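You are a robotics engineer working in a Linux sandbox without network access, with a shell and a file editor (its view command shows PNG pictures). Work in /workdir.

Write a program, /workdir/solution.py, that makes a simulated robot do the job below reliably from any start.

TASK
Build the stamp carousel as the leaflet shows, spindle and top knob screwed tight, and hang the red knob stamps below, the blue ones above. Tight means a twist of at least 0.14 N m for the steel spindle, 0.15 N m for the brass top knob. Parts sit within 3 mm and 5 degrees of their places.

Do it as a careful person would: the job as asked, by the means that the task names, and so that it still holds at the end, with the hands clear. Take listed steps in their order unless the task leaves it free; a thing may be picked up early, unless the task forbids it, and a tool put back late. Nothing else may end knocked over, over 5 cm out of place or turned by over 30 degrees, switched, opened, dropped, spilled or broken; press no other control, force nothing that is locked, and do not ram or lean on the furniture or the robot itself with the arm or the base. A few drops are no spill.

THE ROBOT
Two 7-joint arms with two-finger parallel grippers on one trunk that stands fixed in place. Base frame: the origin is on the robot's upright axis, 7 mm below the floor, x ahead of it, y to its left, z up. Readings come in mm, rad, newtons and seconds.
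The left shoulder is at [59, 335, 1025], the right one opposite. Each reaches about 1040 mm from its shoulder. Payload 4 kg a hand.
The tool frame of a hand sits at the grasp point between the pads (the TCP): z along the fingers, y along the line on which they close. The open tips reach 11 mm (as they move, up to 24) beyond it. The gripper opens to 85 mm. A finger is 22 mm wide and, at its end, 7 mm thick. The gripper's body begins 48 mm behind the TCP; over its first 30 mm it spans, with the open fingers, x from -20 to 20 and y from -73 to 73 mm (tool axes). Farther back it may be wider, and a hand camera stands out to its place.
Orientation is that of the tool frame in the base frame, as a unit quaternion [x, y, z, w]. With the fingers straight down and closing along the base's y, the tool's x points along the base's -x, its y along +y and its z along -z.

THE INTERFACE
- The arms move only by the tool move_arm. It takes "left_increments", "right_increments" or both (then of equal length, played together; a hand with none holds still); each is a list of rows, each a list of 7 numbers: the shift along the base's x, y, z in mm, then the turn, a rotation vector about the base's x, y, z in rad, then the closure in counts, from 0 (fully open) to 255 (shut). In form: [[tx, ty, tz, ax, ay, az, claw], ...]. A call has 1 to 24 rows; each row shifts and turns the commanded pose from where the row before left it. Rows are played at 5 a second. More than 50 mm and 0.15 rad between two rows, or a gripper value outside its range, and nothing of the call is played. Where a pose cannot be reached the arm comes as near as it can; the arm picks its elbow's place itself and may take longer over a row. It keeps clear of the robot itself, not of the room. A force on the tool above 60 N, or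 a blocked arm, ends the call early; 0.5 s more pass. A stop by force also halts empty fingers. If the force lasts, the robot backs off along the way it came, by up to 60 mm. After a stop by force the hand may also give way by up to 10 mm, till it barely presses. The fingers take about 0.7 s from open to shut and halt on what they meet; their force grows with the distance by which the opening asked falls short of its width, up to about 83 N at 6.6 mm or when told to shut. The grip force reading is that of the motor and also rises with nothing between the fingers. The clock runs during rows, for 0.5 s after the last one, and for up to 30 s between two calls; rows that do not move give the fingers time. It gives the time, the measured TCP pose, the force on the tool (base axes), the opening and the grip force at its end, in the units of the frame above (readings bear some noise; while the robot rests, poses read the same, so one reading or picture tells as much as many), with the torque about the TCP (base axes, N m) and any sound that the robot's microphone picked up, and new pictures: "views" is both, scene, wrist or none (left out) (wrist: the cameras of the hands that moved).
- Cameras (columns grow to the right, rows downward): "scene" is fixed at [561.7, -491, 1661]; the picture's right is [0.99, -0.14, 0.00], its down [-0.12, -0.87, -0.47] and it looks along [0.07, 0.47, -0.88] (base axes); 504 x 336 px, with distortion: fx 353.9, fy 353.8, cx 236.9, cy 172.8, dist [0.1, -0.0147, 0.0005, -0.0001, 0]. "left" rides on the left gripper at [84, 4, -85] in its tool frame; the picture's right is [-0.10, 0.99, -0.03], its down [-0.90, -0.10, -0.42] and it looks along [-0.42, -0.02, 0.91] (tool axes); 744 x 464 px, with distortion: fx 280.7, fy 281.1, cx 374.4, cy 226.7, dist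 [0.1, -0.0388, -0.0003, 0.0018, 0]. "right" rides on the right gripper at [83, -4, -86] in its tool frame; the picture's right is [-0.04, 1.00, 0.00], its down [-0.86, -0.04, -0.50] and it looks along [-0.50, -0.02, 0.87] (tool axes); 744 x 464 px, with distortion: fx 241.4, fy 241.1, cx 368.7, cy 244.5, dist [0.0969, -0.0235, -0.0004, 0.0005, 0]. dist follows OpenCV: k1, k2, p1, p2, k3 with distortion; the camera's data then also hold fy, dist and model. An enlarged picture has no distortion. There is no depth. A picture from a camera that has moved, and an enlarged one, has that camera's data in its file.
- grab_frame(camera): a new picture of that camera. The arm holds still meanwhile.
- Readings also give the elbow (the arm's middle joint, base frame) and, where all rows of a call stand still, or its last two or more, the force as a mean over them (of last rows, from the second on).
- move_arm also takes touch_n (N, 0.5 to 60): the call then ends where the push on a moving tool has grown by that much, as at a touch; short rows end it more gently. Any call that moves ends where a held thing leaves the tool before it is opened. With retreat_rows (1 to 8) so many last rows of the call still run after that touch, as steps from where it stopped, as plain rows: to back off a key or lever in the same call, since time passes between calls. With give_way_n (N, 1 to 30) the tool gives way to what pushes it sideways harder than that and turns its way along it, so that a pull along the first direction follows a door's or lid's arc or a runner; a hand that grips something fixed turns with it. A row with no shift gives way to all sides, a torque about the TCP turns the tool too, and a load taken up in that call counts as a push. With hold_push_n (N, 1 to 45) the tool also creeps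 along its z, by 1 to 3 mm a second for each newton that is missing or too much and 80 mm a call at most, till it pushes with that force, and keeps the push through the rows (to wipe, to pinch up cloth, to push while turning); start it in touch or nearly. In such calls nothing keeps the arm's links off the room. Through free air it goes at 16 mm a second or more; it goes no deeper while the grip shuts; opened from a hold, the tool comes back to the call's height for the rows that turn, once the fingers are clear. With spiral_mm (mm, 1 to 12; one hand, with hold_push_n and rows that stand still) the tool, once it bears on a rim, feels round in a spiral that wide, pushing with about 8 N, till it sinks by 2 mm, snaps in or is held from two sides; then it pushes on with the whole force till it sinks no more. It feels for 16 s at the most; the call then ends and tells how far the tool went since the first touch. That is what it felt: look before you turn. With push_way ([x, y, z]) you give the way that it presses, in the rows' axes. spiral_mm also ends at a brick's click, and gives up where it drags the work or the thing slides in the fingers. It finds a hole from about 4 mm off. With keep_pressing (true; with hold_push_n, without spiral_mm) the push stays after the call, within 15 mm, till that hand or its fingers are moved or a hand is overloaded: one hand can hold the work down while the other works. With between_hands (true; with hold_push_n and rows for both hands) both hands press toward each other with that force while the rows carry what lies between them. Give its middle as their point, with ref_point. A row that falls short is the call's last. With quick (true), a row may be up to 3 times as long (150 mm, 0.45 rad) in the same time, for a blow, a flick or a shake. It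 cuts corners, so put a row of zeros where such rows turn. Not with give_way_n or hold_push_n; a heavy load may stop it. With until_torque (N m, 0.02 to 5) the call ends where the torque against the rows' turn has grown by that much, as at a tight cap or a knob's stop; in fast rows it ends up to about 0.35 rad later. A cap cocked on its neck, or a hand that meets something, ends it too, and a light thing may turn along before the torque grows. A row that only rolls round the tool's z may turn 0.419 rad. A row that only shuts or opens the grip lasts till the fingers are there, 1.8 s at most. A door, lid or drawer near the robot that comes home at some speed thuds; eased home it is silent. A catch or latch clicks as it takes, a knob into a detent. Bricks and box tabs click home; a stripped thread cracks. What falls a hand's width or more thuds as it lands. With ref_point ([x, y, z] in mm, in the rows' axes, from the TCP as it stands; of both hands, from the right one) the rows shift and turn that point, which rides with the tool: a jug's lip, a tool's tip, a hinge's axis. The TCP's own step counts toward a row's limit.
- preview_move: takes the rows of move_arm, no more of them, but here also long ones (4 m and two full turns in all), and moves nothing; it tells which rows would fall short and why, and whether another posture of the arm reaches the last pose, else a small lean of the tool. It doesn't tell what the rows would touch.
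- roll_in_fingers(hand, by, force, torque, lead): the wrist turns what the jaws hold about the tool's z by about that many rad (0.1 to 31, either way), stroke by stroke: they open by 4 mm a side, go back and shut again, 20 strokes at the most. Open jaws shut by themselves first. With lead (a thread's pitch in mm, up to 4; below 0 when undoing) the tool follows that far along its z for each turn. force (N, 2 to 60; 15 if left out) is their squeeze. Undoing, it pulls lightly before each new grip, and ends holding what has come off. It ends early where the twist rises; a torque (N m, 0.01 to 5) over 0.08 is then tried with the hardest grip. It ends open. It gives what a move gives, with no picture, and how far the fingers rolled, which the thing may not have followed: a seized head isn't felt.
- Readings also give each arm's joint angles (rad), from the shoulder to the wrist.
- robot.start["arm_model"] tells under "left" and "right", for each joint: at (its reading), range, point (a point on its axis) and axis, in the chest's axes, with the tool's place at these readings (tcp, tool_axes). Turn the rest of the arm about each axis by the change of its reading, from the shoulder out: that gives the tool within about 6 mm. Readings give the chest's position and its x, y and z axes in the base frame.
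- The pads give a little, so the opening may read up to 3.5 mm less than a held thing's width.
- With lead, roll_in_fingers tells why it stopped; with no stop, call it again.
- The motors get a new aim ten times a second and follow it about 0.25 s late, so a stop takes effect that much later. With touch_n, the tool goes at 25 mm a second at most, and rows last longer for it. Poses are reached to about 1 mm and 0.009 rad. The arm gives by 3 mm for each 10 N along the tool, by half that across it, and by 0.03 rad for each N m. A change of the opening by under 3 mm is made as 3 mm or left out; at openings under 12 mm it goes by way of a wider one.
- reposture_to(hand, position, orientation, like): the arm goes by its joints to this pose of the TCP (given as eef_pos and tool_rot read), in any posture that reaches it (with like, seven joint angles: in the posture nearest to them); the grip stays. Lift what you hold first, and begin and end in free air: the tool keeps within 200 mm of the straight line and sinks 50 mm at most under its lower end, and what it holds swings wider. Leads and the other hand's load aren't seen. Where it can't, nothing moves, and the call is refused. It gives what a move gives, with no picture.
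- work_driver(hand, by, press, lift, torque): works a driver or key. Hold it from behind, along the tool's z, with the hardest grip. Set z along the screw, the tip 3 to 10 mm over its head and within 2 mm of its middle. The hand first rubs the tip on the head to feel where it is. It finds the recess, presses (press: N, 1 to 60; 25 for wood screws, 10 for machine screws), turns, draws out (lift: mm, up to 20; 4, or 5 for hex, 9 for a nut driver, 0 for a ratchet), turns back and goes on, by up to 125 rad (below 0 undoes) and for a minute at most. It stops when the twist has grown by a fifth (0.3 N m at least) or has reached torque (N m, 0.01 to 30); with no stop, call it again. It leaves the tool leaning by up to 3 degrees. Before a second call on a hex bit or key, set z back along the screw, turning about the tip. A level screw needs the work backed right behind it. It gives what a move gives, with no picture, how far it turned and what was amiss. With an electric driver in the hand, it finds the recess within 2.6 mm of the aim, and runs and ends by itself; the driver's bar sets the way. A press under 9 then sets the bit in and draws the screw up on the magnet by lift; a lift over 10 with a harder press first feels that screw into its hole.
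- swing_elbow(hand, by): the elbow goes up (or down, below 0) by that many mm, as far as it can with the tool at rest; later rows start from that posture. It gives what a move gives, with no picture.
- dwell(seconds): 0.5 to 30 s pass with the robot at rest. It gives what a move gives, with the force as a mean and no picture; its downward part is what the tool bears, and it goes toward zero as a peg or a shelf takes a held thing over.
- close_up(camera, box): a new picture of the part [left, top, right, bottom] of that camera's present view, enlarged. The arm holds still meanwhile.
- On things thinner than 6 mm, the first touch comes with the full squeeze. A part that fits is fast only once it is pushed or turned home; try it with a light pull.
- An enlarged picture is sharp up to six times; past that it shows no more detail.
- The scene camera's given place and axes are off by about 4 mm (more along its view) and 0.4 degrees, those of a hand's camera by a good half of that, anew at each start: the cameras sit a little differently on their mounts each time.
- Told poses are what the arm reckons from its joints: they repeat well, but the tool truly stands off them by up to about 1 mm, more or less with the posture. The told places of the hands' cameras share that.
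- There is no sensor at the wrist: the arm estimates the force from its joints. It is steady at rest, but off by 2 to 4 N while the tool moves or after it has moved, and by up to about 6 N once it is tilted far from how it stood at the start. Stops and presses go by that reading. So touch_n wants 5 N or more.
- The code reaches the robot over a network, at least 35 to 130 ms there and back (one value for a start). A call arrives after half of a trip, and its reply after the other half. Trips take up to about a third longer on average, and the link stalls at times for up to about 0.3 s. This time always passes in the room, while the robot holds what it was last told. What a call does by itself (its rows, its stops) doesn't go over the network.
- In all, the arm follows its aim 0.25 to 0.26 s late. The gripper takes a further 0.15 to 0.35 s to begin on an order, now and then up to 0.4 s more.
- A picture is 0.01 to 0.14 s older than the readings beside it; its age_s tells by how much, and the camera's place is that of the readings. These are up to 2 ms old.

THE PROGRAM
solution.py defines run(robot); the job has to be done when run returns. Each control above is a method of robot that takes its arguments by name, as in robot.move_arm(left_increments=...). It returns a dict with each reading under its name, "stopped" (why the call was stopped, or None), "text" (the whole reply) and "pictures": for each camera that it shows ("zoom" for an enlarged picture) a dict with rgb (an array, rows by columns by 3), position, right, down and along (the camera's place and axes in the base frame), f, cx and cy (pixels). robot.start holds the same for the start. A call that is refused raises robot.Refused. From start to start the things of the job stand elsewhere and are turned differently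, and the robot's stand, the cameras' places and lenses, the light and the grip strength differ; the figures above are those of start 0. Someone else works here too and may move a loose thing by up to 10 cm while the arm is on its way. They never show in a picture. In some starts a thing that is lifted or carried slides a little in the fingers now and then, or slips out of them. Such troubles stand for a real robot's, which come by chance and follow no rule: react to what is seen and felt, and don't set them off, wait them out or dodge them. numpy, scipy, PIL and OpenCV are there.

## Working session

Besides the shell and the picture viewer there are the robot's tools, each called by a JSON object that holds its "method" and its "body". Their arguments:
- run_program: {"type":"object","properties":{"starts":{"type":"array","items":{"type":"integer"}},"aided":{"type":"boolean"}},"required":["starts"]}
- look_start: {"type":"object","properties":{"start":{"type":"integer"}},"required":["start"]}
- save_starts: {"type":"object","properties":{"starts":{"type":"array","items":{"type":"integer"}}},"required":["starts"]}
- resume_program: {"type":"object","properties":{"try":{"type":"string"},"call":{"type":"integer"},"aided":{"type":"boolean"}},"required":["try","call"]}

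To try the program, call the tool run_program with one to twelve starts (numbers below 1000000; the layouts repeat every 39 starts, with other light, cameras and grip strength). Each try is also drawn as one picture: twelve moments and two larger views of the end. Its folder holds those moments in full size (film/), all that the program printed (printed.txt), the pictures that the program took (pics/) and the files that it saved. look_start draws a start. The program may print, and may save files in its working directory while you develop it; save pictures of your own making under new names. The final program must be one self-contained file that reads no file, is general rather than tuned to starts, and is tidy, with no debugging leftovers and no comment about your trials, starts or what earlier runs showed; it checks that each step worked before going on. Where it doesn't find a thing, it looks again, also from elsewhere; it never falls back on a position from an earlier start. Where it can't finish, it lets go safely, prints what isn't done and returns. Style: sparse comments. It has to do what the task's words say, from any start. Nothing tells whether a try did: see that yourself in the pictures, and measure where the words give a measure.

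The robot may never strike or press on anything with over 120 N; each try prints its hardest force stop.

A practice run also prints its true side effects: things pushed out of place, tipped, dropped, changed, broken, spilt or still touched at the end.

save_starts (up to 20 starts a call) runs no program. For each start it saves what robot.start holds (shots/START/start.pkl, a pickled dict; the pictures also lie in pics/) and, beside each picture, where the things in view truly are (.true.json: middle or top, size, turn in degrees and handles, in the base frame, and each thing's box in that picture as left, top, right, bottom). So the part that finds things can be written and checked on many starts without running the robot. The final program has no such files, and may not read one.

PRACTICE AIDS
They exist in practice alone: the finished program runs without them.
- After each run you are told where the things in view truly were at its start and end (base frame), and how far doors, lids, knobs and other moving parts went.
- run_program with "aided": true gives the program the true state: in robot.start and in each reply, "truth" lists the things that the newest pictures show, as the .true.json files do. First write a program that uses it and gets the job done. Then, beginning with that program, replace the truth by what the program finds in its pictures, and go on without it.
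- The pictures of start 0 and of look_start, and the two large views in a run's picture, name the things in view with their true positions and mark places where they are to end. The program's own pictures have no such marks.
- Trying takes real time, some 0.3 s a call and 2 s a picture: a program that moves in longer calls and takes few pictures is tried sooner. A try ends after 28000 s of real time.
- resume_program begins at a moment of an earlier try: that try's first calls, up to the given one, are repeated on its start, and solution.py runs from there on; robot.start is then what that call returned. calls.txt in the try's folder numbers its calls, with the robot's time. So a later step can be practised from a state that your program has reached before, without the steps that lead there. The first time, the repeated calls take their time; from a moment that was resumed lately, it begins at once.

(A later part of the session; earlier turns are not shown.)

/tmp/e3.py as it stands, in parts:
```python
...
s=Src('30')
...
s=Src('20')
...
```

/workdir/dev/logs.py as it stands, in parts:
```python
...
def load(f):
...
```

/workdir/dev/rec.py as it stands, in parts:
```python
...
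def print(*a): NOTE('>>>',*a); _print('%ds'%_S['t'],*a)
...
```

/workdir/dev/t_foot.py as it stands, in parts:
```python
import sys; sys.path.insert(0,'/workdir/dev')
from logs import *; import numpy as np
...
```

```bash
cd /workdir && grep -v -E "cand|watch|hung|  sight" runs/021_start119/notes.txt | cut -c1-150 | head -120
```

```text
32 53s survey 0.952 [538.0 70.0 746.5] [518.9 64.0 747.1] ([0.7 1.0 -0.7] [2.5 -1.8 1.0]) ()
32 53s fetch spindle 0.0373 1.21e-06 0.0373
37 90s pick spindle left 0 [656.0 163.7 901.0] [-0.5 0.1 -0.1] 0.748
49 105s      ! move_arm stopped in row 10 (left hand): the force on the tool changed by as muc
50 106s   lowered 6.8 [1.2 0.2 -1.6]
54 108s   confirm spindle [0.1 -0.0 6.8] 0.727
56 172s   roll 15.0 6 [517.9 64.4 932.7] 15.2 None
57 232s   roll 13.3 5 [518.5 64.7 929.4] 15.2 None
58 292s   roll 12.6 5 [518.6 64.7 928.3] 15.2 None
59 318s      ! roll_in_fingers the twist at the wrist rose to the torque asked for
59 318s   roll 2.5 3 [518.3 64.2 927.0] 15.2 the twist at the wrist rose to the torque asked for
63 321s   confirm spindle [-0.0 -0.0 -0.5] 0.723
63 321s fetch brass tube 0.187 3.2 3.4
66 326s pick brass tube left 0.46 [431.8 155.0 790.2] [-1.4 -1.3 -0.0] 0.563
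69 332s      ! move_arm stopped in row 4 (left hand): the held thing left the tool; the comman
69 332s >>> Setback: the part left the fingers.
96 383s again [3.0 0.0 0.0] ()
96 383s fetch brass tube 0.93 3.9 4.9
100 398s pick brass tube left 0.46 [432.1 153.0 788.7] [-3.2 0.8 -0.0] 0.559
119 429s      ! move_arm stopped in row 6 (left hand): the force on the tool changed by as much
120 430s   lowered 1.0 [0.6 -0.8 2.2]
124 433s   confirm brass tube [-0.5 -0.0 0.7] 0.82
124 433s fetch large wheel 0.139 2.8 2.9
128 442s pick large wheel left 0.46 [597.4 294.3 763.4] [-0.6 -1.2 -0.1] 0.843
133 454s      ! move_arm stopped in row 24 (left hand): the held thing left the tool; the comma
137 457s   confirm large wheel [-0.7 -0.3 -0.6] 0.754
148 470s inspect red stamp 0.664 [364.4 -109.8 771.5] 14.4
148 470s fetch red stamp 1.35e-06 0.178 0.178
151 480s pick red stamp right 0 [546.2 -342.4 789.5] [-1.2 0.4 0.1] 0.716
156 489s      ! move_arm stopped in row 11 (right hand): the held thing left the tool; the comm
156 489s >>> Setback: the part left the fingers.
184 538s again [0.0 0.0 0.0] ()
193 581s inspect red stamp 0.565 [460.6 -0.7 763.9] 91.0
193 581s fetch red stamp 0.804 1.0 1.8
198 597s pick red stamp left 0 [621.0 9.3 797.4] [-0.4 -0.4 -0.1] 0.849
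213 612s   slid 3 0.0997 [2.7 0.3 -1.6]
218 617s fetch red stamp 0.0161 0.18 0.196
221 625s pick red stamp left 0 [399.7 71.6 796.9] [-0.0 0.1 0.0] 0.83
236 644s   slid 4 0.403 [1.9 -0.1 -1.3]
241 649s fetch red stamp 0.000196 0.495 0.496
246 661s pick red stamp right 0 [459.6 -243.7 797.3] [-0.5 0.4 0.1] 0.826
264 682s   slid 2 0.716 [0.3 -0.2 -1.5]
269 687s fetch red stamp 0.00113 0.622 0.906
272 694s pick red stamp right 0 [358.9 -109.3 792.2] [-0.3 1.2 0.3] 0.831
287 713s   slid 1 1.1 [-2.5 -1.0 -1.4]
292 718s fetch red stamp 1000.0 0.184 8.2
292 718s move over red stamp 1001.1 0.639
292 718s move over blue stamp 0.2 0
295 724s pick blue stamp right 0 [360.8 -31.7 790.0] [0.0 1.5 0.1] 0.788
301 732s put down blue stamp [424.0 -116.0 746.5] 0.745
303 736s      ! move_arm stopped in row 10 (right hand): the force on the tool changed by as mu
306 740s fetch red stamp 1000.0 0.184 8.2
306 740s move over red stamp 1001.1 0.639
306 740s move over blue stamp 0.2 0
309 743s pick blue stamp right 0 [424.6 -116.3 797.7] [-0.2 0.2 0.0] 0.762
315 750s put down blue stamp [424.0 -116.0 746.5] 0.734
317 755s      ! move_arm stopped in row 10 (right hand): the force on the tool changed by as mu
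320 759s fetch red stamp 1000.0 0.184 8.2
320 759s move over red stamp 1001.1 0.639
320 759s move over blue stamp 0.201 0
323 762s pick blue stamp right 0 [423.8 -116.4 797.7] [-0.2 0.4 -0.0] 0.777
329 769s put down blue stamp [424.0 -116.0 746.5] 0.739
331 773s      ! move_arm stopped in row 10 (right hand): the force on the tool changed by as mu
334 778s fetch red stamp 1000.0 0.184 8.2
334 778s move over red stamp 1001.1 0.639
334 778s move over blue stamp 0.201 0
337 780s pick blue stamp right 0 [424.5 -116.6 797.8] [-0.5 0.2 0.0] 0.766
343 788s put down blue stamp [424.0 -116.0 746.5] 0.745
345 793s      ! move_arm stopped in row 9 (right hand): the force on the tool changed by as muc
348 797s fetch red stamp 1000.0 0.184 8.2
348 797s move over red stamp 1001.1 0.639
348 797s move over blue stamp 0.201 0
351 799s pick blue stamp right 0 [424.5 -115.8 797.4] [-0.2 -0.2 0.1] 0.777
357 807s put down blue stamp [424.0 -116.0 746.5] 0.747
359 811s      ! move_arm stopped in row 10 (right hand): the force on the tool changed by as mu
362 815s fetch red stamp 1000.0 0.184 8.2
362 815s move over red stamp 1001.1 0.639
362 815s move over blue stamp 0.201 0
365 818s pick blue stamp right 0 [423.8 -115.4 797.7] [0.0 0.3 0.0] 0.778
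371 826s put down blue stamp [424.0 -116.0 746.5] 0.742
373 831s      ! move_arm stopped in row 10 (right hand): the force on the tool changed by as mu
376 835s >>> Setback: no good grasp on the red stamp was found.
376 835s fetch red stamp 1000.0 0.983 9.0
376 835s move over red stamp 1001.1 0.639
376 835s move over blue stamp 1.1 0
379 837s pick blue stamp right 0 [424.1 -115.3 797.5] [0.4 -0.5 0.0] 0.769
385 845s put down blue stamp [424.0 -116.0 746.5] 0.73
387 850s      ! move_arm stopped in row 11 (right hand): the force on the tool changed by as mu
390 854s fetch red stamp 1000.0 0.983 9.0
390 854s move over red stamp 1001.1 0.639
390 854s move over blue stamp 1.1 0
393 857s pick blue stamp right 0 [424.2 -115.5 797.6] [-0.4 -0.0 0.0] 0.766
399 864s put down blue stamp [424.0 -116.0 746.5] 0.749
401 868s      ! move_arm stopped in row 10 (right hand): the force on the tool changed by as mu
404 872s fetch red stamp 1000.0 0.983 9.0
404 872s move over red stamp 1001.1 0.639
404 872s move over blue stamp 1.1 0
407 875s pick blue stamp right 0 [423.6 -115.8 797.7] [0.6 -0.3 -0.0] 0.771
413 883s put down blue stamp [424.0 -116.0 746.5] 0.749
415 888s      ! move_arm stopped in row 11 (right hand): the force on the tool changed by as mu
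418 892s fetch red stamp 1000.0 0.983 9.0
418 892s move over red stamp 1001.1 0.639
418 892s move over blue stamp 1.1 0
421 894s pick blue stamp right 0 [424.6 -116.0 797.6] [-0.1 0.0 0.0] 0.772
427 902s put down blue stamp [424.0 -116.0 746.5] 0.745
429 906s      ! move_arm stopped in row 11 (right hand): the force on the tool changed by as mu
432 910s fetch red stamp 1000.0 0.983 9.0
432 910s move over red stamp 1001.1 0.639
432 910s move over blue stamp 1.1 0
435 913s pick blue stamp right 0 [424.1 -116.7 797.8] [-0.5 0.3 -0.0] 0.779
441 920s put down blue stamp [424.0 -116.0 746.5] 0.753
443 925s      ! move_arm stopped in row 11 (right hand): the force on the tool changed by as mu
446 929s fetch red stamp 1000.0 0.983 9.0
446 929s move over red stamp 1001.1 0.639
446 929s move over blue stamp 1.1 0
449 932s pick blue stamp right 0 [424.4 -115.7 797.5] [-0.3 0.2 0.0] 0.783
455 940s put down blue stamp [424.0 -116.0 746.5] 0.746
457 944s      ! move_arm stopped in row 10 (right hand): the force on the tool changed by as mu
460 948s >>> Setback: no good grasp on the red stamp was found.
460 948s fetch red stamp 1000.0 1.5 9.5
```

```bash
cd /workdir && cat dev/logs.py | head -30; python3 - <<'EOF'
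import sys; sys.path.insert(0,'dev')
from logs import *
import numpy as np
for n,rng in (('021_start120',range(51,61)),('021_start121',range(54,64))):
    L=load(n)
    print(n)
    for i in rng:
        name,kw,r=L[i]
        print(i,name,r.get('left_eef_pos'),r.get('left_tool_rot'),r.get('left_joint angles'),r.get('left_ft_force'),r.get('left_grip_width'))
        if name=='roll_in_fingers' and i==rng[5]: print(r['text'][:1500])
EOF
```

```text
import pickle,cv2,glob
def load(f):
    if not f.endswith('.pkl'): f=(glob.glob(f'/workdir/runs/{f}/log.pkl') or sorted(glob.glob(f'/workdir/runs/{f}*/log.pkl')))[-1]
    out=[]
    with open(f,'rb') as h:
        while True:
            try: n,k,r=pickle.load(h)
            except Exception: break
            out.append((n,k,r))
    return out
def pics(r): return {c:{**p,'rgb':cv2.imdecode(p['rgb'],1)} for c,p in r['pictures'].items()}
021_start120
51 close_up None None None None None
52 move_arm [447.7, 57.6, 927.9] [0.867, -0.498, 0.0, 0.0] [0.515, 0.508, -0.143, 1.588, 0.08, 1.052, 0.363] [0.2, -0.2, -0.4] 19.6
53 roll_in_fingers [447.3, 55.2, 925.7] [0.17, 0.985, 0.0, 0.007] [0.098, 0.654, -0.86, 1.588, 0.543, 1.138, 2.4] [1.2, -0.2, -0.1] 15.6
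54 roll_in_fingers [446.7, 55.4, 924.4] [-0.178, 0.984, -0.002, 0.008] [0.176, 0.606, -0.71, 1.595, 0.445, 1.093, 1.78] [0.1, 0.3, -1.6] 15.6
55 roll_in_fingers [447.2, 55.2, 923.6] [-0.074, 0.997, 0.0, 0.014] [0.117, 0.642, -0.831, 1.6, 0.539, 1.117, 1.908] [0.4, 1.5, -1.1] 15.2
56 roll_in_fingers [451.4, 52.3, 924.6] [0.747, -0.664, 0.015, -0.016] [0.339, 0.541, -0.454, 1.602, 0.304, 1.031, 0.567] [0.0, 0.6, -0.1] 0.0
time_s: 375.6
left_eef_pos: [451.4, 52.3, 924.6]
left_tool_rot: [0.747, -0.664, 0.015, -0.016]
left_ft_force: [0.0, 0.6, -0.1]
left_mean force: [-0.03, 0.53, -0.11]
left_torque: [0.11, -0.12, -0.06]
left_grip_width: 0.0
left_gripper_force: 29.1
left_joint angles: [0.339, 0.541, -0.454, 1.602, 0.304, 1.031, 0.567]
left_elbow: [264.1, 265.1, 1386.8]
right_eef_pos: [431.3, -371.8, 1041.5]
right_tool_rot: [0.901, -0.24, -0.076, -0.353]
right_ft_force: [0.2, 2.5, -1.2]
right_mean force: [0.19, 2.48, -1.18]
right_torque: [-0.04, -0.22, -0.02]
right_grip_width: 14.8
right_gripper_force: 0.1
right_joint angles: [-0.843, 0.414, -0.333, 1.648, -0.517, 1.484, 0.136]
right_elbow: [166.9, -459.1, 1410.9]
chest position: [-0.1, -0.1, 1024.9]
chest axes: [[1.0, 0.0, 0.0], [0.0, 1.0, 0.0], [0.0, 0.0, 1.0]]
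fingers rolled: 8.674
strokes: 5
stopped: the grip shut on nothing
57 move_arm [449.6, 52.2, 924.7] [0.903, -0.43, 0.002, 0.001] [0.408, 0.538, -0.319, 1.576, 0.185, 1.054, 0.112] [-4.3, 1.9, -0.5] 0.0
58 move_arm [449.7, 52.2, 924.7] [0.903, -0.43, 0.002, 0.001] [0.408, 0.538, -0.319, 1.578, 0.185, 1.054, 0.112] [-4.3, 2.1, -0.5] 0.0
59 move_arm [453.5, 54.1, 905.4] [-0.671, 0.741, -0.002, -0.001] [0.284, 0.6, -0.511, 1.593, 0.325, 1.03, 0.782] [1.4, 1.5, -0.6] 0.0
60 move_arm [453.6, 54.1, 905.4] [-0.671, 0.741, -0.002, -0.001] [0.284, 0.6, -0.511, 1.593, 0.326, 1.03, 0.782] [1.3, 0.4, 0.0] 22.0
021_start121
54 close_up None None None None None
55 move_arm [354.5, -81.0, 932.1] [0.793, -0.609, -0.002, -0.002] [0.717, 0.6, -0.382, 1.454, 0.236, 1.138, 0.169] [0.1, -0.2, 0.8] 19.9
56 roll_in_fingers [354.1, -80.8, 930.1] [0.298, 0.954, 0.0, 0.007] [0.443, 0.74, -0.925, 1.466, 0.621, 1.232, 2.3] [1.0, 0.8, 2.5] 15.6
57 roll_in_fingers [354.0, -80.8, 928.1] [-0.05, 0.999, 0.0, 0.011] [0.534, 0.675, -0.735, 1.473, 0.496, 1.171, 1.689] [0.3, 1.5, 1.5] 15.6
58 roll_in_fingers [353.5, -80.4, 926.9] [0.602, 0.799, 0.01, 0.017] [0.4, 0.796, -1.059, 1.487, 0.749, 1.272, 2.883] [-0.5, -0.3, 0.0] 16.1
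59 roll_in_fingers [366.1, -87.4, 932.0] [-0.335, 0.942, 0.008, 0.012] [0.627, 0.667, -0.576, 1.4, 0.398, 1.199, 1.206] [-0.8, -0.6, 1.8] 35.5
time_s: 366.4
left_eef_pos: [366.1, -87.4, 932.0]
left_tool_rot: [-0.335, 0.942, 0.008, 0.012]
left_ft_force: [-0.8, -0.6, 1.8]
left_mean force: [-1.11, -0.68, 1.89]
left_torque: [-0.01, -0.05, 0.1]
left_grip_width: 35.5
left_gripper_force: 0.0
left_joint angles: [0.627, 0.667, -0.576, 1.4, 0.398, 1.199, 1.206]
left_elbow: [272.0, 184.0, 1357.9]
right_eef_pos: [431.1, -453.0, 1039.8]
right_tool_rot: [0.939, -0.001, 0.027, -0.343]
right_ft_force: [1.5, -0.4, -0.9]
right_mean force: [1.43, -0.42, -0.84]
right_torque: [0.6, 0.24, 0.39]
right_grip_width: 14.8
right_gripper_force: 0.1
right_joint angles: [-0.681, 0.469, 0.089, 1.508, -0.562, 1.653, 0.862]
right_elbow: [205.0, -454.0, 1400.0]
chest position: [0.1, 0.1, 1024.9]
chest axes: [[1.0, 0.0, 0.0], [0.0, 1.0, 0.0], [0.0, 0.0, 1.0]]
fingers rolled: 7.47
strokes: 5
60 move_arm [365.7, -87.2, 932.5] [0.811, -0.585, -0.002, -0.003] [0.77, 0.611, -0.286, 1.408, 0.182, 1.154, 0.169] [1.1, 1.1, 1.4] 35.5
61 move_arm [361.5, -88.9, 933.1] [0.81, -0.587, -0.004, 0.0] [0.77, 0.611, -0.291, 1.408, 0.176, 1.155, 0.171] [-4.6, -0.9, 1.2] 9.6
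62 move_arm [362.2, -89.5, 932.3] [0.763, -0.647, 0.001, 0.002] [0.747, 0.611, -0.33, 1.419, 0.202, 1.141, 0.302] [0.3, -0.8, 0.3] 9.6
63 move_arm [362.2, -89.5, 932.4] [0.763, -0.647, 0.001, 0.002] [0.747, 0.611, -0.33, 1.419, 0.202, 1.141, 0.302] [0.9, -1.1, 0.2] 21.6
```

View /workdir/runs/021_start121/film.png

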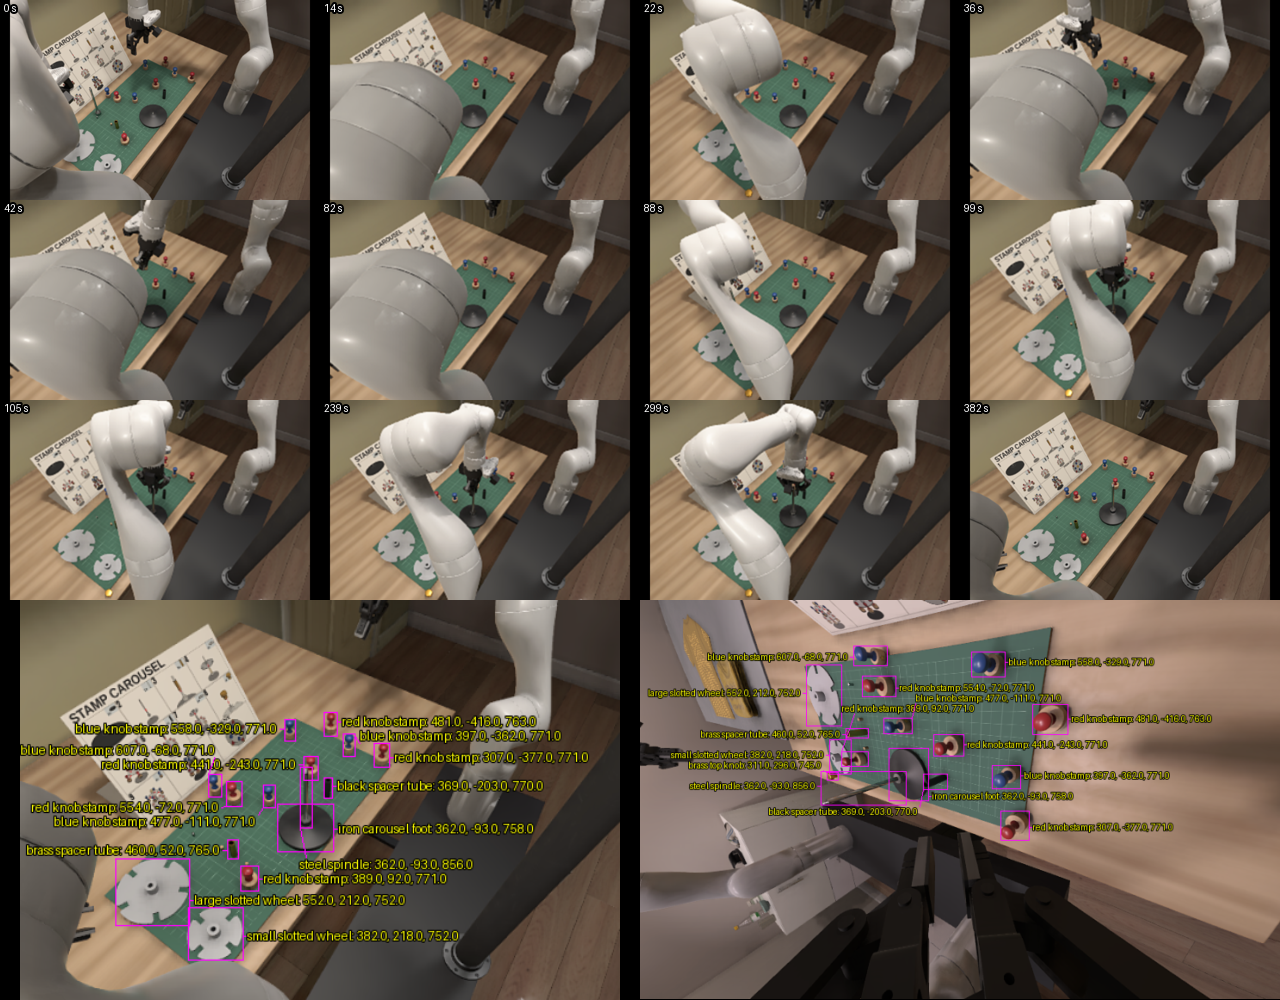

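```bash
cd /workdir && cat dev/t_foot.py; cat > dev/t_roll.py <<'EOF'
import sys; sys.path.insert(0,'/workdir/dev')
from logs import *
import numpy as np
from scipy.spatial.transform import Rotation as R
for n in sys.argv[1:]:
    n=n.split('/')[-1]; L=load(n); out=[]; last={}
    for i,(name,kw,r) in enumerate(L):
        if name=='roll_in_fingers':
            h=kw['hand']; t=lambda q:np.degrees(np.arccos(-R.from_quat(q).as_matrix()[2,2]))
            if L[i-1][0]!='roll_in_fingers' and (not out or i-li>6): out.append('| %s %.1f'%(h[0],t(last[h+'_tool_rot'])))
            li=i
            d=np.subtract(r[h+'_eef_pos'],last[h+'_eef_pos'])
            w=r['stopped'] or ''
            out.append('(%.0f/%d t%.1f d%.1f%s)'%(r['fingers rolled'],r['strokes'],t(r[h+'_tool_rot']),np.hypot(*d[:2]),'' if not w else ' OK' if 'asked' in w else ' '+w[-9:]))
        last.update(r)
    print(n[-6:],' '.join(out))
EOF
python3 dev/t_roll.py runs/020_* runs/021_*; python3 - <<'EOF'
import sys; sys.path.insert(0,'/workdir/dev')
from logs import *
L=load('020_start22')
for n,k,r in L[::-1]:
    if r.get('truth'):
        for t in r['truth']:
            if 'spindle' in t['name'] or 'top knob' in t['name']: print(t)
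        break
EOF
```

```text
import sys; sys.path.insert(0,'/workdir/dev')
from logs import *; import numpy as np
for d in sys.argv[1:]:
    L=load(d.split('/')[-1]); last=None; out=[]; rolls=0
    for i,(n,k,r) in enumerate(L):
        rolls+=n=='roll_in_fingers'
        if n in('close_up','grab_frame'):
            f=[t for t in r.get('truth',[]) if 'foot' in t['name']]
            if f:
                v=np.array([*f[0]['centre'][:2],f[0]['yaw']])
                if last is not None:
                    e=v-last; e[2]=(e[2]+180)%360-180
                    if abs(e).max()>1.5: out.append('%d%s:%d,%d,%d°'%(i,'R'*rolls,*e))
                last=v; rolls=0
    print(d[5:],' '.join(out))
tart22 | l 0.3 (15/6 t0.5 d2.0) (14/5 t0.1 d0.9) (6/4 t0.3 d0.4 OK) | l 0.2 (15/6 t0.9 d0.9) (14/5 t0.1 d1.0) (6/4 t0.8 d0.4 OK)
tart23 | l nan (15/6 t0.2 d1.0) (15/6 t1.1 d0.5) (8/5 t0.7 d0.4 OK) | l 0.4 (15/6 t0.9 d0.5) (13/5 t0.2 d0.3) (10/6 t0.4 d0.8 OK)
tart25 | l 0.3 (15/6 t0.8 d1.9) (13/5 t1.5 d0.4) (6/4 t1.4 d0.3 OK) | l 0.3 (15/6 t0.9 d0.5) (13/5 t0.7 d0.9) (6/8 t1.3 d0.7 OK)
tart26 | l 0.0 (15/6 t1.1 d1.0) (15/6 t1.1 d0.2) (4/3 t0.9 d0.6 OK) | r 0.3 (15/6 t1.1 d1.5) (14/5 t1.3 d0.1) (5/4 t1.1 d1.0 OK)
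tart27 | l 0.1 (15/6 t0.3 d1.0) (14/5 t0.8 d0.5) (8/5 t0.9 d0.7 OK) | l 0.3 (15/6 t0.2 d0.8) (14/5 t0.1 d0.2) (8/5 t0.7 d0.5 OK)
tart28 | l 0.3 (15/6 t0.4 d0.3) (13/5 t0.6 d0.4) (13/5 t0.3 d0.9) (0/2 t0.4 d0.1 OK) | l 0.1 (15/6 t0.9 d1.2) (13/5 t0.8 d0.4) (13/7 t1.5 d0.5 OK)
tart29 | l 0.3 (14/5 t0.5 d0.8) (13/5 t0.3 d0.4) (9/5 t0.3 d0.2 OK) | l 0.1 (14/5 t0.5 d0.5) (12/5 t0.3 d1.4) (10/6 t0.7 d0.8 OK)
tart31 | l 0.3 (15/6 t0.2 d1.8) (15/6 t0.3 d0.1) (1/3 t0.3 d0.5 OK) | l 0.3 (15/6 t0.5 d0.5) (14/5 t0.6 d0.1) (2/3 t0.6 d0.3 OK)
tart33 | l 0.3 (15/6 t0.1 d2.0) (15/6 t0.9 d0.3) (13/6 t1.3 d0.2 OK) | l 0.8 (15/6 t0.3 d0.5) (13/5 t0.4 d0.4) (13/5 t0.2 d0.9) (2/3 t0.2 d0.9 OK)
tart37 | l 0.3 (15/6 t0.9 d1.8) (15/6 t0.8 d0.4) (7/4 t1.8 d1.9 OK) | l 0.5 (15/6 t0.6 d0.8) (13/5 t0.9 d0.3) (8/5 t0.7 d0.5 OK)
tart38 | l 0.2 (15/6 t0.6 d1.5) (13/5 t0.4 d0.8) (15/6 t0.7 d0.4) (2/3 t0.6 d0.9 OK) | l nan (15/6 t0.1 d1.6) (13/5 tnan d0.9) (13/5 t0.2 d0.7) (5/4 t0.9 d0.5 OK)
art117 | l 0.3 (15/6 t0.5 d1.8) (15/6 t0.9 d1.3) (2/3 t0.8 d0.8 OK) | l 0.2 (15/6 t0.1 d0.3) (15/6 t0.2 d0.6) (2/3 t0.5 d0.6 OK)
art118 | l 0.3 (15/6 t0.5 d1.5) (15/6 t0.7 d0.5) (7/5 t1.7 d0.9 OK) | r 0.2 (15/6 t0.2 d1.2) (13/5 t0.8 d0.5) (9/5 t1.1 d0.4 OK)
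art119 | l 0.1 (15/6 t0.5 d0.4) (13/5 t0.5 d0.7) (13/5 t0.6 d0.1) (3/3 t0.5 d0.6 OK)
art120 | l 0.0 (15/6 t0.8 d2.4) (15/6 t0.9 d0.6) (12/7 t1.6 d0.5  0.15 N m) (9/5 t2.5 d5.1 n nothing)
art121 | l 0.3 (15/6 t0.8 d0.4) (15/6 t1.3 d0.1) (14/5 t2.3 d0.6) (7/5 t1.7 d14.4)
art122 | l 0.2 (15/6 t0.3 d2.0) (13/5 t0.3 d0.2) (6/4 t0.5 d0.7 OK) | l 0.3 (15/6 t0.6 d1.1) (13/5 t0.4 d1.5) (6/4 t0.4 d2.0 OK)
art123 | l 0.2 (15/6 t0.9 d1.3) (15/6 t1.4 d0.1) (12/6 t0.3 d0.2 OK) | l 0.7 (15/6 t0.8 d0.9) (13/5 t0.5 d0.4) (13/5 t0.5 d0.6) (1/3 t0.7 d0.7 OK)
art124 | l 0.4 (15/6 t0.4 d2.3) (15/6 t1.0 d0.3) (6/4 t1.4 d0.4 OK) | r 0.2 (15/6 t1.0 d0.8) (14/5 t0.8 d0.8) (7/5 t0.9 d1.2 OK)
art125 | l 0.3 (15/6 t0.3 d0.4) (14/5 t0.1 d0.4) (14/7 t0.1 d0.7 OK) | l 0.4 (15/6 t0.1 d0.4) (14/5 t0.3 d0.4) (13/5 t0.9 d0.5) (2/3 t0.8 d0.8 OK)
art126 | r 0.2 (15/6 t0.3 d0.9) (14/5 t0.6 d0.1) (5/4 t0.2 d0.1 OK) | r 0.4 (15/6 t1.0 d0.5) (14/5 t0.6 d0.0) (5/4 t0.7 d0.9 OK)
art127 | l 0.3 (15/6 t0.8 d0.9) (13/5 t0.6 d1.4) (13/5 t0.5 d2.7) (5/4 t0.3 d1.1 OK) | r 0.1 (15/6 t0.6 d0.5) (13/5 t0.5 d0.4) (13/5 t0.6 d0.6) (4/4 t1.2 d0.9 OK)
{'name': 'steel spindle', 'centre': [385.0, 43.0, 859.0], 'size': [25.0, 25.0, 186.0], 'yaw': -72.0, 'tilt': 0, 'foot_top_z': [766.0, 953.0]}
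{'name': 'brass top knob', 'centre': [385.0, 43.0, 956.0], 'size': [27.0, 27.0, 25.0], 'yaw': -37.0, 'tilt': 0, 'foot_top_z': [943.0, 968.0]}/workdir/dev/t_roll.py:9: RuntimeWarning: invalid value encountered in arccos
  h=kw['hand']; t=lambda q:np.degrees(np.arccos(-R.from_quat(q).as_matrix()[2,2]))
```

```bash
cd /workdir; grep -h "  roll .*" runs/*/notes.txt | sed 's/.*\] [0-9.]* //' | sort | uniq -c | sort -rn | head; grep -E "  roll .*(about|nothing)" runs/*/notes.txt | cut -c1-170
```

```text
    256 None
    102 the twist at the wrist rose to the torque asked for
      1 the grip shut on nothing
      1 it turns too hard, or the strokes slip, at about 0.16 N m
      1 it turns too hard, or the strokes slip, at about 0.15 N m
      1 it turns too hard, or the strokes slip, at about 0.13 N m
runs/014_start36/notes.txt:58 324s   roll 11.8 7 [448.4 11.4 939.1] 15.1 it turns too hard, or the strokes slip, at about 0.16 N m
runs/018_start36/notes.txt:58 300s   roll 10.9 6 [447.2 11.4 939.8] 15.1 it turns too hard, or the strokes slip, at about 0.13 N m
runs/021_start120/notes.txt:55 309s   roll 12.5 7 [447.2 55.2 923.6] 15.2 it turns too hard, or the strokes slip, at about 0.15 N m
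runs/021_start120/notes.txt:56 375s   roll 8.7 5 [451.4 52.3 924.6] 0 the grip shut on nothing
```

```bash
cd /workdir && python3 dev/t_roll.py runs/01[3-9]_start36 runs/01[3-9]_start3 runs/01[3-9]_start4 2>/dev/null; python3 dev/t_foot.py runs/01[3-9]_start36 runs/01[3-9]_start3 runs/01[3-9]_start4 runs/020_*; python3 dev/t_roll.py runs/01[89]_* 2>/dev/null | cut -d'|' -f1,2
```

```text
tart36 | l 0.1 (15/6 t0.5 d0.3) (15/6 t0.3 d0.2) (12/7 t0.9 d1.0  0.16 N m) (14/5 t1.5 d3.3) | l 0.2 (8/8 t0.6 d2.4) (13/5 t0.3 d2.3) (13/5 t0.1 d2.1) (7/7 t0.6 d0.5)
tart36 | l 0.1 (15/6 t0.5 d0.9) (13/5 t1.1 d0.8) (11/6 t0.9 d0.3  0.13 N m) (10/4 t0.9 d1.5) | l 0.4 (15/6 t0.8 d0.8) (13/5 t0.4 d1.6) (11/6 t1.1 d1.2 OK)
tart36 | l 0.1 (15/6 t0.4 d0.4) (13/5 t1.1 d1.8) (13/5 t1.2 d2.3) (13/5 t1.7 d5.3) | l 0.5 (15/6 t0.9 d1.2) (13/5 t0.7 d0.5) (11/6 t1.3 d0.8 OK)
start3 | l 0.3 (15/6 t0.2 d1.2) (13/5 t0.2 d0.4) (13/5 t0.6 d0.6) (2/3 t0.3 d0.7 OK) | r 0.6 (15/6 t0.4 d1.8) (14/5 t0.3 d0.8) (13/5 t0.3 d0.5) (2/3 t0.6 d0.6 OK)
start4 
start4 | l 0.2 (15/6 t0.4 d0.5) (13/5 t0.9 d0.6) (13/5 t0.7 d1.2) (3/3 t0.4 d1.1 OK) | l 0.2 (15/6 t0.9 d1.4) (13/5 t0.4 d0.6) (13/5 t0.6 d0.2) (3/3 t0.5 d0.1 OK)
014_start36 65RRRR:3,-1,-4°
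018_start36 
019_start36 68RRRR:-5,-3,-8°
018_start3 318RRRR:-2,1,-11°
018_start4 
019_start4 308RRRR:1,0,-7°
020_start22 376RRR:1,1,-5°
020_start23 336RRR:0,0,-7°
020_start25 343RRR:0,0,-6°
020_start26 
020_start27 353RRR:1,0,-7°
020_start28 323RRR:1,0,-11°
020_start29 328RRR:0,0,-12°
020_start31 393RRR:0,0,-7°
020_start33 330RRRR:1,1,-8°
020_start37 64RRR:2,0,-2° 324RRR:0,1,-13°
020_start38 56:-2,-1,1° 333RRRR:1,1,-9°
tart10 | l 0.2 (15/6 t0.4 d0.6) (15/6 t0.6 d0.9) (14/5 t0.4 d0.9) (1/3 t0.3 d0.3 OK) 
tart11 | l 0.3 (15/6 t0.2 d2.4) (13/5 t0.3 d0.6) (13/5 t0.3 d0.5) (1/3 t0.3 d0.8 OK) 
tart13 
start2 | l 0.2 (15/6 t1.1 d0.8) (13/5 t0.5 d0.2) (13/5 t0.9 d0.6) (2/3 t0.3 d0.3 OK) 
start3 | l 0.3 (15/6 t0.2 d1.2) (13/5 t0.2 d0.4) (13/5 t0.6 d0.6) (2/3 t0.3 d0.7 OK) 
tart36 | l 0.1 (15/6 t0.5 d0.9) (13/5 t1.1 d0.8) (11/6 t0.9 d0.3  0.13 N m) (10/4 t0.9 d1.5) 
start4 
start5 | l 0.5 (15/6 t0.4 d0.9) (13/5 t0.5 d0.7) (6/4 t0.2 d0.9 OK) 
start6 | l 0.1 (15/6 t0.7 d0.9) (15/6 t0.2 d0.2) (12/6 t0.6 d0.6 OK) 
start7 | l 0.3 (15/6 t0.6 d2.0) (13/5 t0.4 d0.5) (8/5 t0.9 d0.5 OK) 
start8 
start9 | r 0.1 (15/6 t0.4 d2.2) (14/5 t0.1 d0.2) (5/4 t0.1 d0.1 OK) 
tart13 | l 0.2 (15/6 t0.1 d1.4) (13/5 t0.8 d0.2) (13/5 t0.5 d0.4) (5/4 t0.4 d0.7 OK) 
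tart15 | l 0.1 (15/6 t0.8 d3.5) (13/5 t0.4 d0.9) (8/5 t0.3 d0.2 OK) 
tart16 | l 0.1 (15/6 t0.3 d0.1) (13/5 t0.1 d0.3) (6/4 t0.3 d0.2 OK) 
tart18 | l 0.5 (15/6 t0.4 d0.8) (13/5 t0.5 d0.2) (12/6 t0.4 d0.5 OK) 
tart20 | l 0.3 (15/6 t0.9 d3.1) (13/5 t0.6 d0.7) (13/7 t0.5 d0.6 OK) 
tart21 | l 0.2 (15/6 t0.4 d0.3) (13/5 t0.3 d0.9) (3/4 t0.6 d1.0 OK) 
tart22 | l 0.0 (9/8 t0.4 d1.1) (8/7 t0.2 d0.5) (8/7 t0.5 d0.4) (8/7 t0.2 d0.5)
tart36 | l 0.1 (15/6 t0.4 d0.4) (13/5 t1.1 d1.8) (13/5 t1.2 d2.3) (13/5 t1.7 d5.3) 
start4 | l 0.2 (15/6 t0.4 d0.5) (13/5 t0.9 d0.6) (13/5 t0.7 d1.2) (3/3 t0.4 d1.1 OK) 
start8 | l 0.1 (15/6 t1.0 d1.0) (14/5 t1.2 d0.5) (13/5 t1.2 d0.1) (2/3 t1.1 d1.8 OK) 
```

```bash
cd /workdir && cat > dev/t_twist.py <<'EOF'
import sys; sys.path.insert(0,'/workdir/dev')
from logs import *; import numpy as np
for d in sys.argv[1:]:
    L=load(d.split('/')[-1]); last=None; out=[]; rolls=0; seen=0
    for i,(n,k,r) in enumerate(L):
        rolls+=n=='roll_in_fingers'; seen+=n=='roll_in_fingers'
        if seen and r.get('truth') and n in('close_up','grab_frame'):
            f=[t for t in r['truth'] if 'foot' in t['name']]; s=[t for t in r['truth'] if 'spindle' in t['name']]
            if f and s:
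                v=np.array([s[0]['yaw']-f[0]['yaw'],f[0]['yaw']])
                if last is None: out.append('rel %d foot %d'%(v[0]%360,v[1]))
                else:
                    e=(v-last+180)%360-180
                    if abs(e).max()>1.5: out.append('%d%s: rel %d foot %d'%(i,'R'*rolls,*e))
                last=v; rolls=0
    print(d[5:],' | '.join(out))
EOF
python3 dev/t_twist.py runs/01[3-9]_start36 runs/020_* runs/019_start1*; grep -v -E "cand|watch" runs/019_start36/notes.txt | sed -n 8,22p | cut -c1-140;  grep -v -E "cand|watch" runs/018_start36/notes.txt | sed -n 8,20p | cut -c1-140
```

```text
014_start36 rel 317 foot 172
018_start36 rel 317 foot 175
019_start36 rel 317 foot 168 | 331RRR: rel 4 foot 0
020_start22 rel 99 foot -160 | 376RRR: rel -6 foot -5
020_start23 rel 304 foot -72 | 336RRR: rel -1 foot -7
020_start25 rel 278 foot -71 | 343RRR: rel 0 foot -6
020_start26 rel 8 foot -105 | 326RRR: rel 4 foot -1
020_start27 rel 68 foot 10 | 353RRR: rel -2 foot -7
020_start28 rel 309 foot -41 | 323RRR: rel -7 foot -11
020_start29 rel 193 foot 91 | 328RRR: rel -2 foot -12
020_start31 rel 347 foot -85 | 393RRR: rel 3 foot -7
020_start33 rel 143 foot -91 | 330RRRR: rel -2 foot -8
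020_start37 rel 267 foot -106 | 324RRR: rel 2 foot -13
020_start38 rel 283 foot -116 | 333RRRR: rel -5 foot -9
019_start13 rel 315 foot -91 | 355RRRR: rel 0 foot -13
019_start15 rel 267 foot -4 | 332RRR: rel 2 foot -10
019_start16 rel 349 foot 171 | 300RRR: rel -2 foot -7
019_start18 rel 214 foot -98 | 337RRR: rel -1 foot -6
53 107s   lowered 6.4 [-0.4 -1.0 -1.5]
57 109s   confirm spindle [-0.0 0.0 6.1] 0.782
59 173s   roll 15.0 6 [448.4 10.7 941.1] 15.1 None
60 234s   roll 13.3 5 [447.0 11.9 939.2] 15.5 None
61 295s   roll 12.6 5 [448.7 10.3 937.5] 15.5 None
62 369s   roll 12.6 5 [445.6 6.0 938.5] 15.1 None
65 378s      ! move_arm stopped in row 8 (left hand): the torque grew by the amount asked; the
69 381s   confirm spindle [0.0 0.1 -0.5] 0.805
78 390s inspect brass tube 0.729 [314.8 207.4 780.7] 0.127
78 390s fetch brass tube 0.35 3.1 3.6
81 396s pick brass tube left 0.46 [314.8 207.3 798.6] [-0.1 -0.2 -0.0] 0.62
89 409s   sight 0.781 [0.8 -0.0 -0.6] 0.419
92 410s   sight 0.775 [-0.1 0.2 -0.2] 0.4
97 426s      ! move_arm stopped in row 8 (left hand): the force on the tool changed by as much
98 427s   lowered 1.5 [1.0 -1.9 -0.3]
54 107s   confirm spindle [0.1 -0.0 5.9] 0.797
56 171s   roll 15.0 6 [447.5 11.0 942.7] 15.1 None
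57 231s   roll 13.3 5 [447.1 11.7 941.1] 15.5 None
58 300s      ! roll_in_fingers it turns too hard, or the strokes slip, at about 0.13 N m
58 300s   roll 10.9 6 [447.2 11.4 939.8] 15.1 it turns too hard, or the strokes slip, at about 0.13 N m
59 360s   roll 10.5 4 [448.5 10.6 939.8] 15.5 None
62 369s      ! move_arm stopped in row 8 (left hand): the torque grew by the amount asked; the
66 372s   confirm spindle [0.0 0.0 -0.5] 0.812
75 381s inspect brass tube 0.731 [314.8 207.0 781.2] 0.169
75 381s fetch brass tube 0.347 3.1 3.6
78 388s pick brass tube left 0.46 [314.8 206.9 799.1] [-0.3 -0.1 -0.0] 0.61
85 397s   sight 0.774 [0.2 0.1 -0.8] 0.725
88 399s   sight 0.793 [0.0 -0.0 -0.1] 0.247
```

```bash
cd /workdir && grep -E "  roll" runs/020_start26/notes.txt runs/019_start36/notes.txt | cut -c1-120; cat > dev/x_twist.py <<'EOF'
import numpy as np
from scipy.spatial.transform import Rotation as R
def run(robot):
    s=robot.start
    side=min(('left','right'),key=lambda h:s[h+'_eef_pos'][2])
    other='left' if side=='right' else 'right'
    def truth():
        T=robot.grab_frame(camera=other).get('truth',[])
        g=lambda w:[t['yaw'] for t in T if w in t['name']]
        return g('foot'),g('spindle'),g('top knob')
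    def mv(a,n=3):
        return robot.move_arm(**{side+'_increments':[[0,0,0,0,0,a,255]]+[[0,0,0,0,0,0,255]]*n})
    print(side,truth())
    r=mv(0,5); t0=r[side+'_torque'][2]; print('t0',t0,r[side+'_grip_width'],truth())
    out=[]
    for i in range(16):
        r=mv(0.025); f,sp,k=truth()
        out.append('%.1f: %.2f %s %s %s'%((i+1)*1.43,r[side+'_torque'][2]-t0,f,sp,k))
    print('\n'.join(out))
EOF
cp dev/x_twist.py solution.py
```

```text
runs/020_start26/notes.txt:57 181s   roll 15.0 6 [525.7 -42.5 936.8] 15.5 None
runs/020_start26/notes.txt:58 250s   roll 15.0 6 [525.5 -42.5 934.9] 16.0 None
runs/020_start26/notes.txt:59 283s   roll 3.8 3 [526.1 -42.7 934.6] 16.8 the twist at the wrist rose to the torque asked
runs/020_start26/notes.txt:321 755s   roll 15.0 6 [526.0 -42.1 981.9] 40.7 None
runs/020_start26/notes.txt:322 817s   roll 13.6 5 [525.9 -42.0 980.9] 39.6 None
runs/020_start26/notes.txt:323 856s   roll 4.7 4 [524.9 -41.7 979.4] 40.7 the twist at the wrist rose to the torque aske
runs/019_start36/notes.txt:59 173s   roll 15.0 6 [448.4 10.7 941.1] 15.1 None
runs/019_start36/notes.txt:60 234s   roll 13.3 5 [447.0 11.9 939.2] 15.5 None
runs/019_start36/notes.txt:61 295s   roll 12.6 5 [448.7 10.3 937.5] 15.5 None
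runs/019_start36/notes.txt:62 369s   roll 12.6 5 [445.6 6.0 938.5] 15.1 None
runs/019_start36/notes.txt:326 822s   roll 15.0 6 [441.8 8.0 983.7] 38.5 None
runs/019_start36/notes.txt:327 884s   roll 13.3 5 [442.3 7.8 983.1] 38.5 None
runs/019_start36/notes.txt:328 951s   roll 11.1 6 [442.1 8.6 982.4] 38.5 the twist at the wrist rose to the torque asked
```

{"method": "resume_program", "body": {"try": "020_start26", "call": 59, "aided": true}}

```text
start 26: the program ran to its end; ended at 310 s after 35 calls; force stops 0; side effects: cr spindle is still touched; cr spindle was turned back after it was tightened; picture: runs/022_start26/film.png
truly, at the start (base frame, mm): iron carousel foot middle [526.0, -42.0, 762.0], turned -104.0 degrees; brass spacer tube middle [625.0, -230.0, 770.0], turned -3.0 degrees; large slotted wheel middle [648.0, 259.0, 756.0], turned -65.0 degrees; red knob stamp middle [533.0, -279.0, 775.0], turned 62.0 degrees; red knob stamp middle [384.0, -75.0, 775.0], turned 69.0 degrees; red knob stamp middle [464.0, -330.0, 775.0], turned 54.0 degrees; red knob stamp middle [541.0, -345.0, 775.0], turned 67.0 degrees; red knob stamp middle [370.0, 12.0, 775.0], turned -16.0 degrees; black spacer tube middle [618.0, -100.0, 775.0], turned 166.0 degrees; small slotted wheel middle [417.0, 226.0, 756.0], turned -10.0 degrees; blue knob stamp middle [666.0, -18.0, 775.0], turned 176.0 degrees; blue knob stamp middle [596.0, 79.0, 775.0], turned 10.0 degrees; blue knob stamp middle [421.0, -359.0, 775.0], turned 43.0 degrees; blue knob stamp middle [402.0, -207.0, 775.0], turned 129.0 degrees; steel spindle middle [651.0, 94.0, 838.0], turned 40.0 degrees; brass top knob middle [460.0, 75.0, 757.0], turned 144.0 degrees
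truly, at the end (base frame, mm): iron carousel foot middle [526.0, -42.0, 762.0], turned -104.0 degrees; brass spacer tube middle [625.0, -230.0, 770.0], turned -3.0 degrees; large slotted wheel middle [648.0, 259.0, 756.0], turned -65.0 degrees; red knob stamp middle [533.0, -279.0, 775.0], turned 62.0 degrees; red knob stamp middle [384.0, -75.0, 775.0], turned 69.0 degrees; red knob stamp middle [464.0, -330.0, 775.0], turned 54.0 degrees; red knob stamp middle [541.0, -345.0, 775.0], turned 67.0 degrees; red knob stamp middle [370.0, 12.0, 775.0], turned -16.0 degrees; black spacer tube middle [618.0, -100.0, 775.0], turned 166.0 degrees; small slotted wheel middle [417.0, 226.0, 756.0], turned -10.0 degrees; blue knob stamp middle [666.0, -18.0, 775.0], turned 176.0 degrees; blue knob stamp middle [596.0, 79.0, 775.0], turned 10.0 degrees; blue knob stamp middle [421.0, -359.0, 775.0], turned 43.0 degrees; blue knob stamp middle [402.0, -207.0, 775.0], turned 129.0 degrees; steel spindle middle [526.0, -42.0, 862.0], turned -75.0 degrees; brass top knob middle [460.0, 75.0, 757.0], turned 144.0 degrees
left ([-105.0], [-97.0], [144.0])
t0 0.23 9.7 ([-105.0], [-97.0], [144.0])
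1.4: -0.29 [-104.0] [-96.0] [144.0]
2.9: -0.29 [-104.0] [-95.0] [144.0]
4.3: -0.16 [-104.0] [-93.0] [144.0]
5.7: -0.20 [-104.0] [-92.0] [144.0]
7.1: -0.25 [-104.0] [-90.0] [144.0]
8.6: -0.40 [-104.0] [-89.0] [144.0]
10.0: -0.45 [-104.0] [-88.0] [144.0]
11.4: -0.36 [-104.0] [-86.0] [144.0]
12.9: -0.37 [-104.0] [-85.0] [144.0]
14.3: -0.27 [-104.0] [-83.0] [144.0]
15.7: -0.15 [-104.0] [-82.0] [144.0]
17.2: -0.16 [-104.0] [-81.0] [144.0]
18.6: -0.14 [-104.0] [-79.0] [144.0]
20.0: -0.23 [-104.0] [-78.0] [144.0]
21.4: -0.16 [-104.0] [-76.0] [144.0]
22.9: -0.15 [-104.0] [-75.0] [144.0]
```

{"method": "resume_program", "body": {"try": "020_start26", "call": 323, "aided": true}}

```text
start 26: the program ran to its end; ended at 884 s after 35 calls; force stops 0; side effects: cr knob is still touched; cr spindle was turned back after it was tightened; picture: runs/023_start26/film.png
truly, at the start (base frame, mm): iron carousel foot middle [526.0, -42.0, 762.0], turned -104.0 degrees; brass spacer tube middle [625.0, -230.0, 770.0], turned -3.0 degrees; large slotted wheel middle [648.0, 259.0, 756.0], turned -65.0 degrees; red knob stamp middle [533.0, -279.0, 775.0], turned 62.0 degrees; red knob stamp middle [384.0, -75.0, 775.0], turned 69.0 degrees; red knob stamp middle [464.0, -330.0, 775.0], turned 54.0 degrees; red knob stamp middle [541.0, -345.0, 775.0], turned 67.0 degrees; red knob stamp middle [370.0, 12.0, 775.0], turned -16.0 degrees; black spacer tube middle [618.0, -100.0, 775.0], turned 166.0 degrees; small slotted wheel middle [417.0, 226.0, 756.0], turned -10.0 degrees; blue knob stamp middle [666.0, -18.0, 775.0], turned 176.0 degrees; blue knob stamp middle [596.0, 79.0, 775.0], turned 10.0 degrees; blue knob stamp middle [421.0, -359.0, 775.0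], turned 43.0 degrees; blue knob stamp middle [402.0, -207.0, 775.0], turned 129.0 degrees; steel spindle middle [651.0, 94.0, 838.0], turned 40.0 degrees; brass top knob middle [460.0, 75.0, 757.0], turned 144.0 degrees
truly, at the end (base frame, mm): iron carousel foot middle [526.0, -42.0, 762.0], turned -104.0 degrees; large slotted wheel middle [526.0, -42.0, 848.0], turned -54.0 degrees; red knob stamp middle [562.0, -90.0, 826.0], turned 129.0 degrees; red knob stamp middle [583.0, -23.0, 826.0], turned 178.0 degrees; red knob stamp middle [491.0, -91.0, 826.0], turned 108.0 degrees; red knob stamp middle [469.0, -23.0, 826.0], turned 66.0 degrees; red knob stamp middle [526.0, 19.0, 826.0], turned -2.0 degrees; black spacer tube middle [526.0, -42.0, 891.0], turned -110.0 degrees; small slotted wheel middle [526.0, -42.0, 933.0], turned 18.0 degrees; blue knob stamp middle [666.0, -18.0, 775.0], turned 176.0 degrees; blue knob stamp middle [596.0, 79.0, 775.0], turned 10.0 degrees; blue knob stamp middle [421.0, -359.0, 775.0], turned 43.0 degrees; blue knob stamp middle [402.0, -207.0, 775.0], turned 129.0 degrees; brass top knob middle [526.0, -42.0, 959.0], turned 2.0 degrees; green project board middle [524.0, -33.0, 747.0], turned -94.0 degrees; leaflet middle [843.0, 8.0, 869.0], turned -92.0 degrees
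right ([-105.0], [-94.0], [-20.0])
t0 0.04 27.2 ([-105.0], [-94.0], [-20.0])
1.4: -0.12 [-105.0] [-93.0] [-19.0]
2.9: -0.13 [-105.0] [-91.0] [-17.0]
4.3: -0.14 [-105.0] [-90.0] [-16.0]
5.7: -0.19 [-105.0] [-88.0] [-14.0]
7.1: -0.17 [-105.0] [-87.0] [-13.0]
8.6: -0.17 [-105.0] [-86.0] [-12.0]
10.0: -0.15 [-105.0] [-85.0] [-10.0]
11.4: -0.21 [-105.0] [-83.0] [-9.0]
12.9: -0.20 [-104.0] [-82.0] [-7.0]
14.3: -0.22 [-104.0] [-80.0] [-6.0]
15.7: -0.22 [-104.0] [-79.0] [-4.0]
17.2: -0.24 [-104.0] [-77.0] [-3.0]
18.6: -0.25 [-104.0] [-76.0] [-2.0]
20.0: -0.18 [-104.0] [-74.0] [0.0]
21.4: -0.22 [-104.0] [-73.0] [1.0]
22.9: -0.25 [-104.0] [-72.0] [2.0]
```

```bash
cd /workdir && cat > dev/x_twist.py <<'EOF'
import numpy as np, pickle
from scipy.spatial.transform import Rotation as R
def run(robot):
    s=robot.start
    side=min(('left','right'),key=lambda h:s[h+'_eef_pos'][2])
    other='left' if side=='right' else 'right'
    log=[]; st={'a':0.0,'c':255}
    def truth():
        T=robot.grab_frame(camera=other).get('truth',[])
        g=lambda w:([t['yaw'] for t in T if w in t['name']] or [np.nan])[0]
        return g('foot'),g('spindle'),g('top knob')
    def to(deg,tag,see=False):
        d=np.radians(deg-st['a']); st['a']=deg; n=int(abs(d)/.1)+1
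        r=robot.move_arm(**{side+'_increments':[[0,0,0,0,0,d/n,st['c']]]*n})
        log.append((tag,deg,r[side+'_torque'],r[side+'_joint angles'],r[side+'_tool_rot'],truth() if see else None))
    def grip(c):
        st['c']=c; robot.move_arm(**{side+'_increments':[[0,0,0,0,0,0,c]]*5})
    grip(130)
    for i in range(10): to(2,'open+'); to(0,'open-')
    grip(255); to(0,'start',True)
    for a in (0.3,3,6,12,24,48,90):
        for i in range(8): to(a+2,'%g+'%a); to(a,'%g-'%a,i==7)
    for a in list(range(40,8,-8))+list(range(8,-31,-2)): to(a,'fwd',True)
    for i in range(8): to(-28,'end+',i==0); to(-30,'end-',i==7)
    pickle.dump(log,open('x.pkl','wb'))
EOF
cp dev/x_twist.py solution.py
cat > dev/x_show.py <<'EOF'
import pickle,sys,numpy as np
L=pickle.load(open(sys.argv[1]+'/x.pkl','rb'))
tags=list(dict.fromkeys(l[0][:-1] for l in L if l[0][-1] in '+-'))
for t in tags:
    a=np.array([l[2][2] for l in L if l[0]==t+'+']); b=np.array([l[2][2] for l in L if l[0]==t+'-'])
    ja=np.array([l[3][6] for l in L if l[0]==t+'+']); jb=np.array([l[3][6] for l in L if l[0]==t+'-'])
    print(t,'half swing %.3f +- %.3f  mean %.2f  j7 swing %.4f'%((b-a).mean()/2,(b-a).std()/2/len(a)**.5,(a+b).mean()/2,(jb-ja).mean()),[l[5] for l in L if l[0][:-1]==t and l[5]])
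print(' '.join('%g:%.2f(%d,%d,%d)'%(l[1],l[2][2],*l[5]) for l in L if l[0] in('fwd','start')))
EOF
```

```text
(no output)
```

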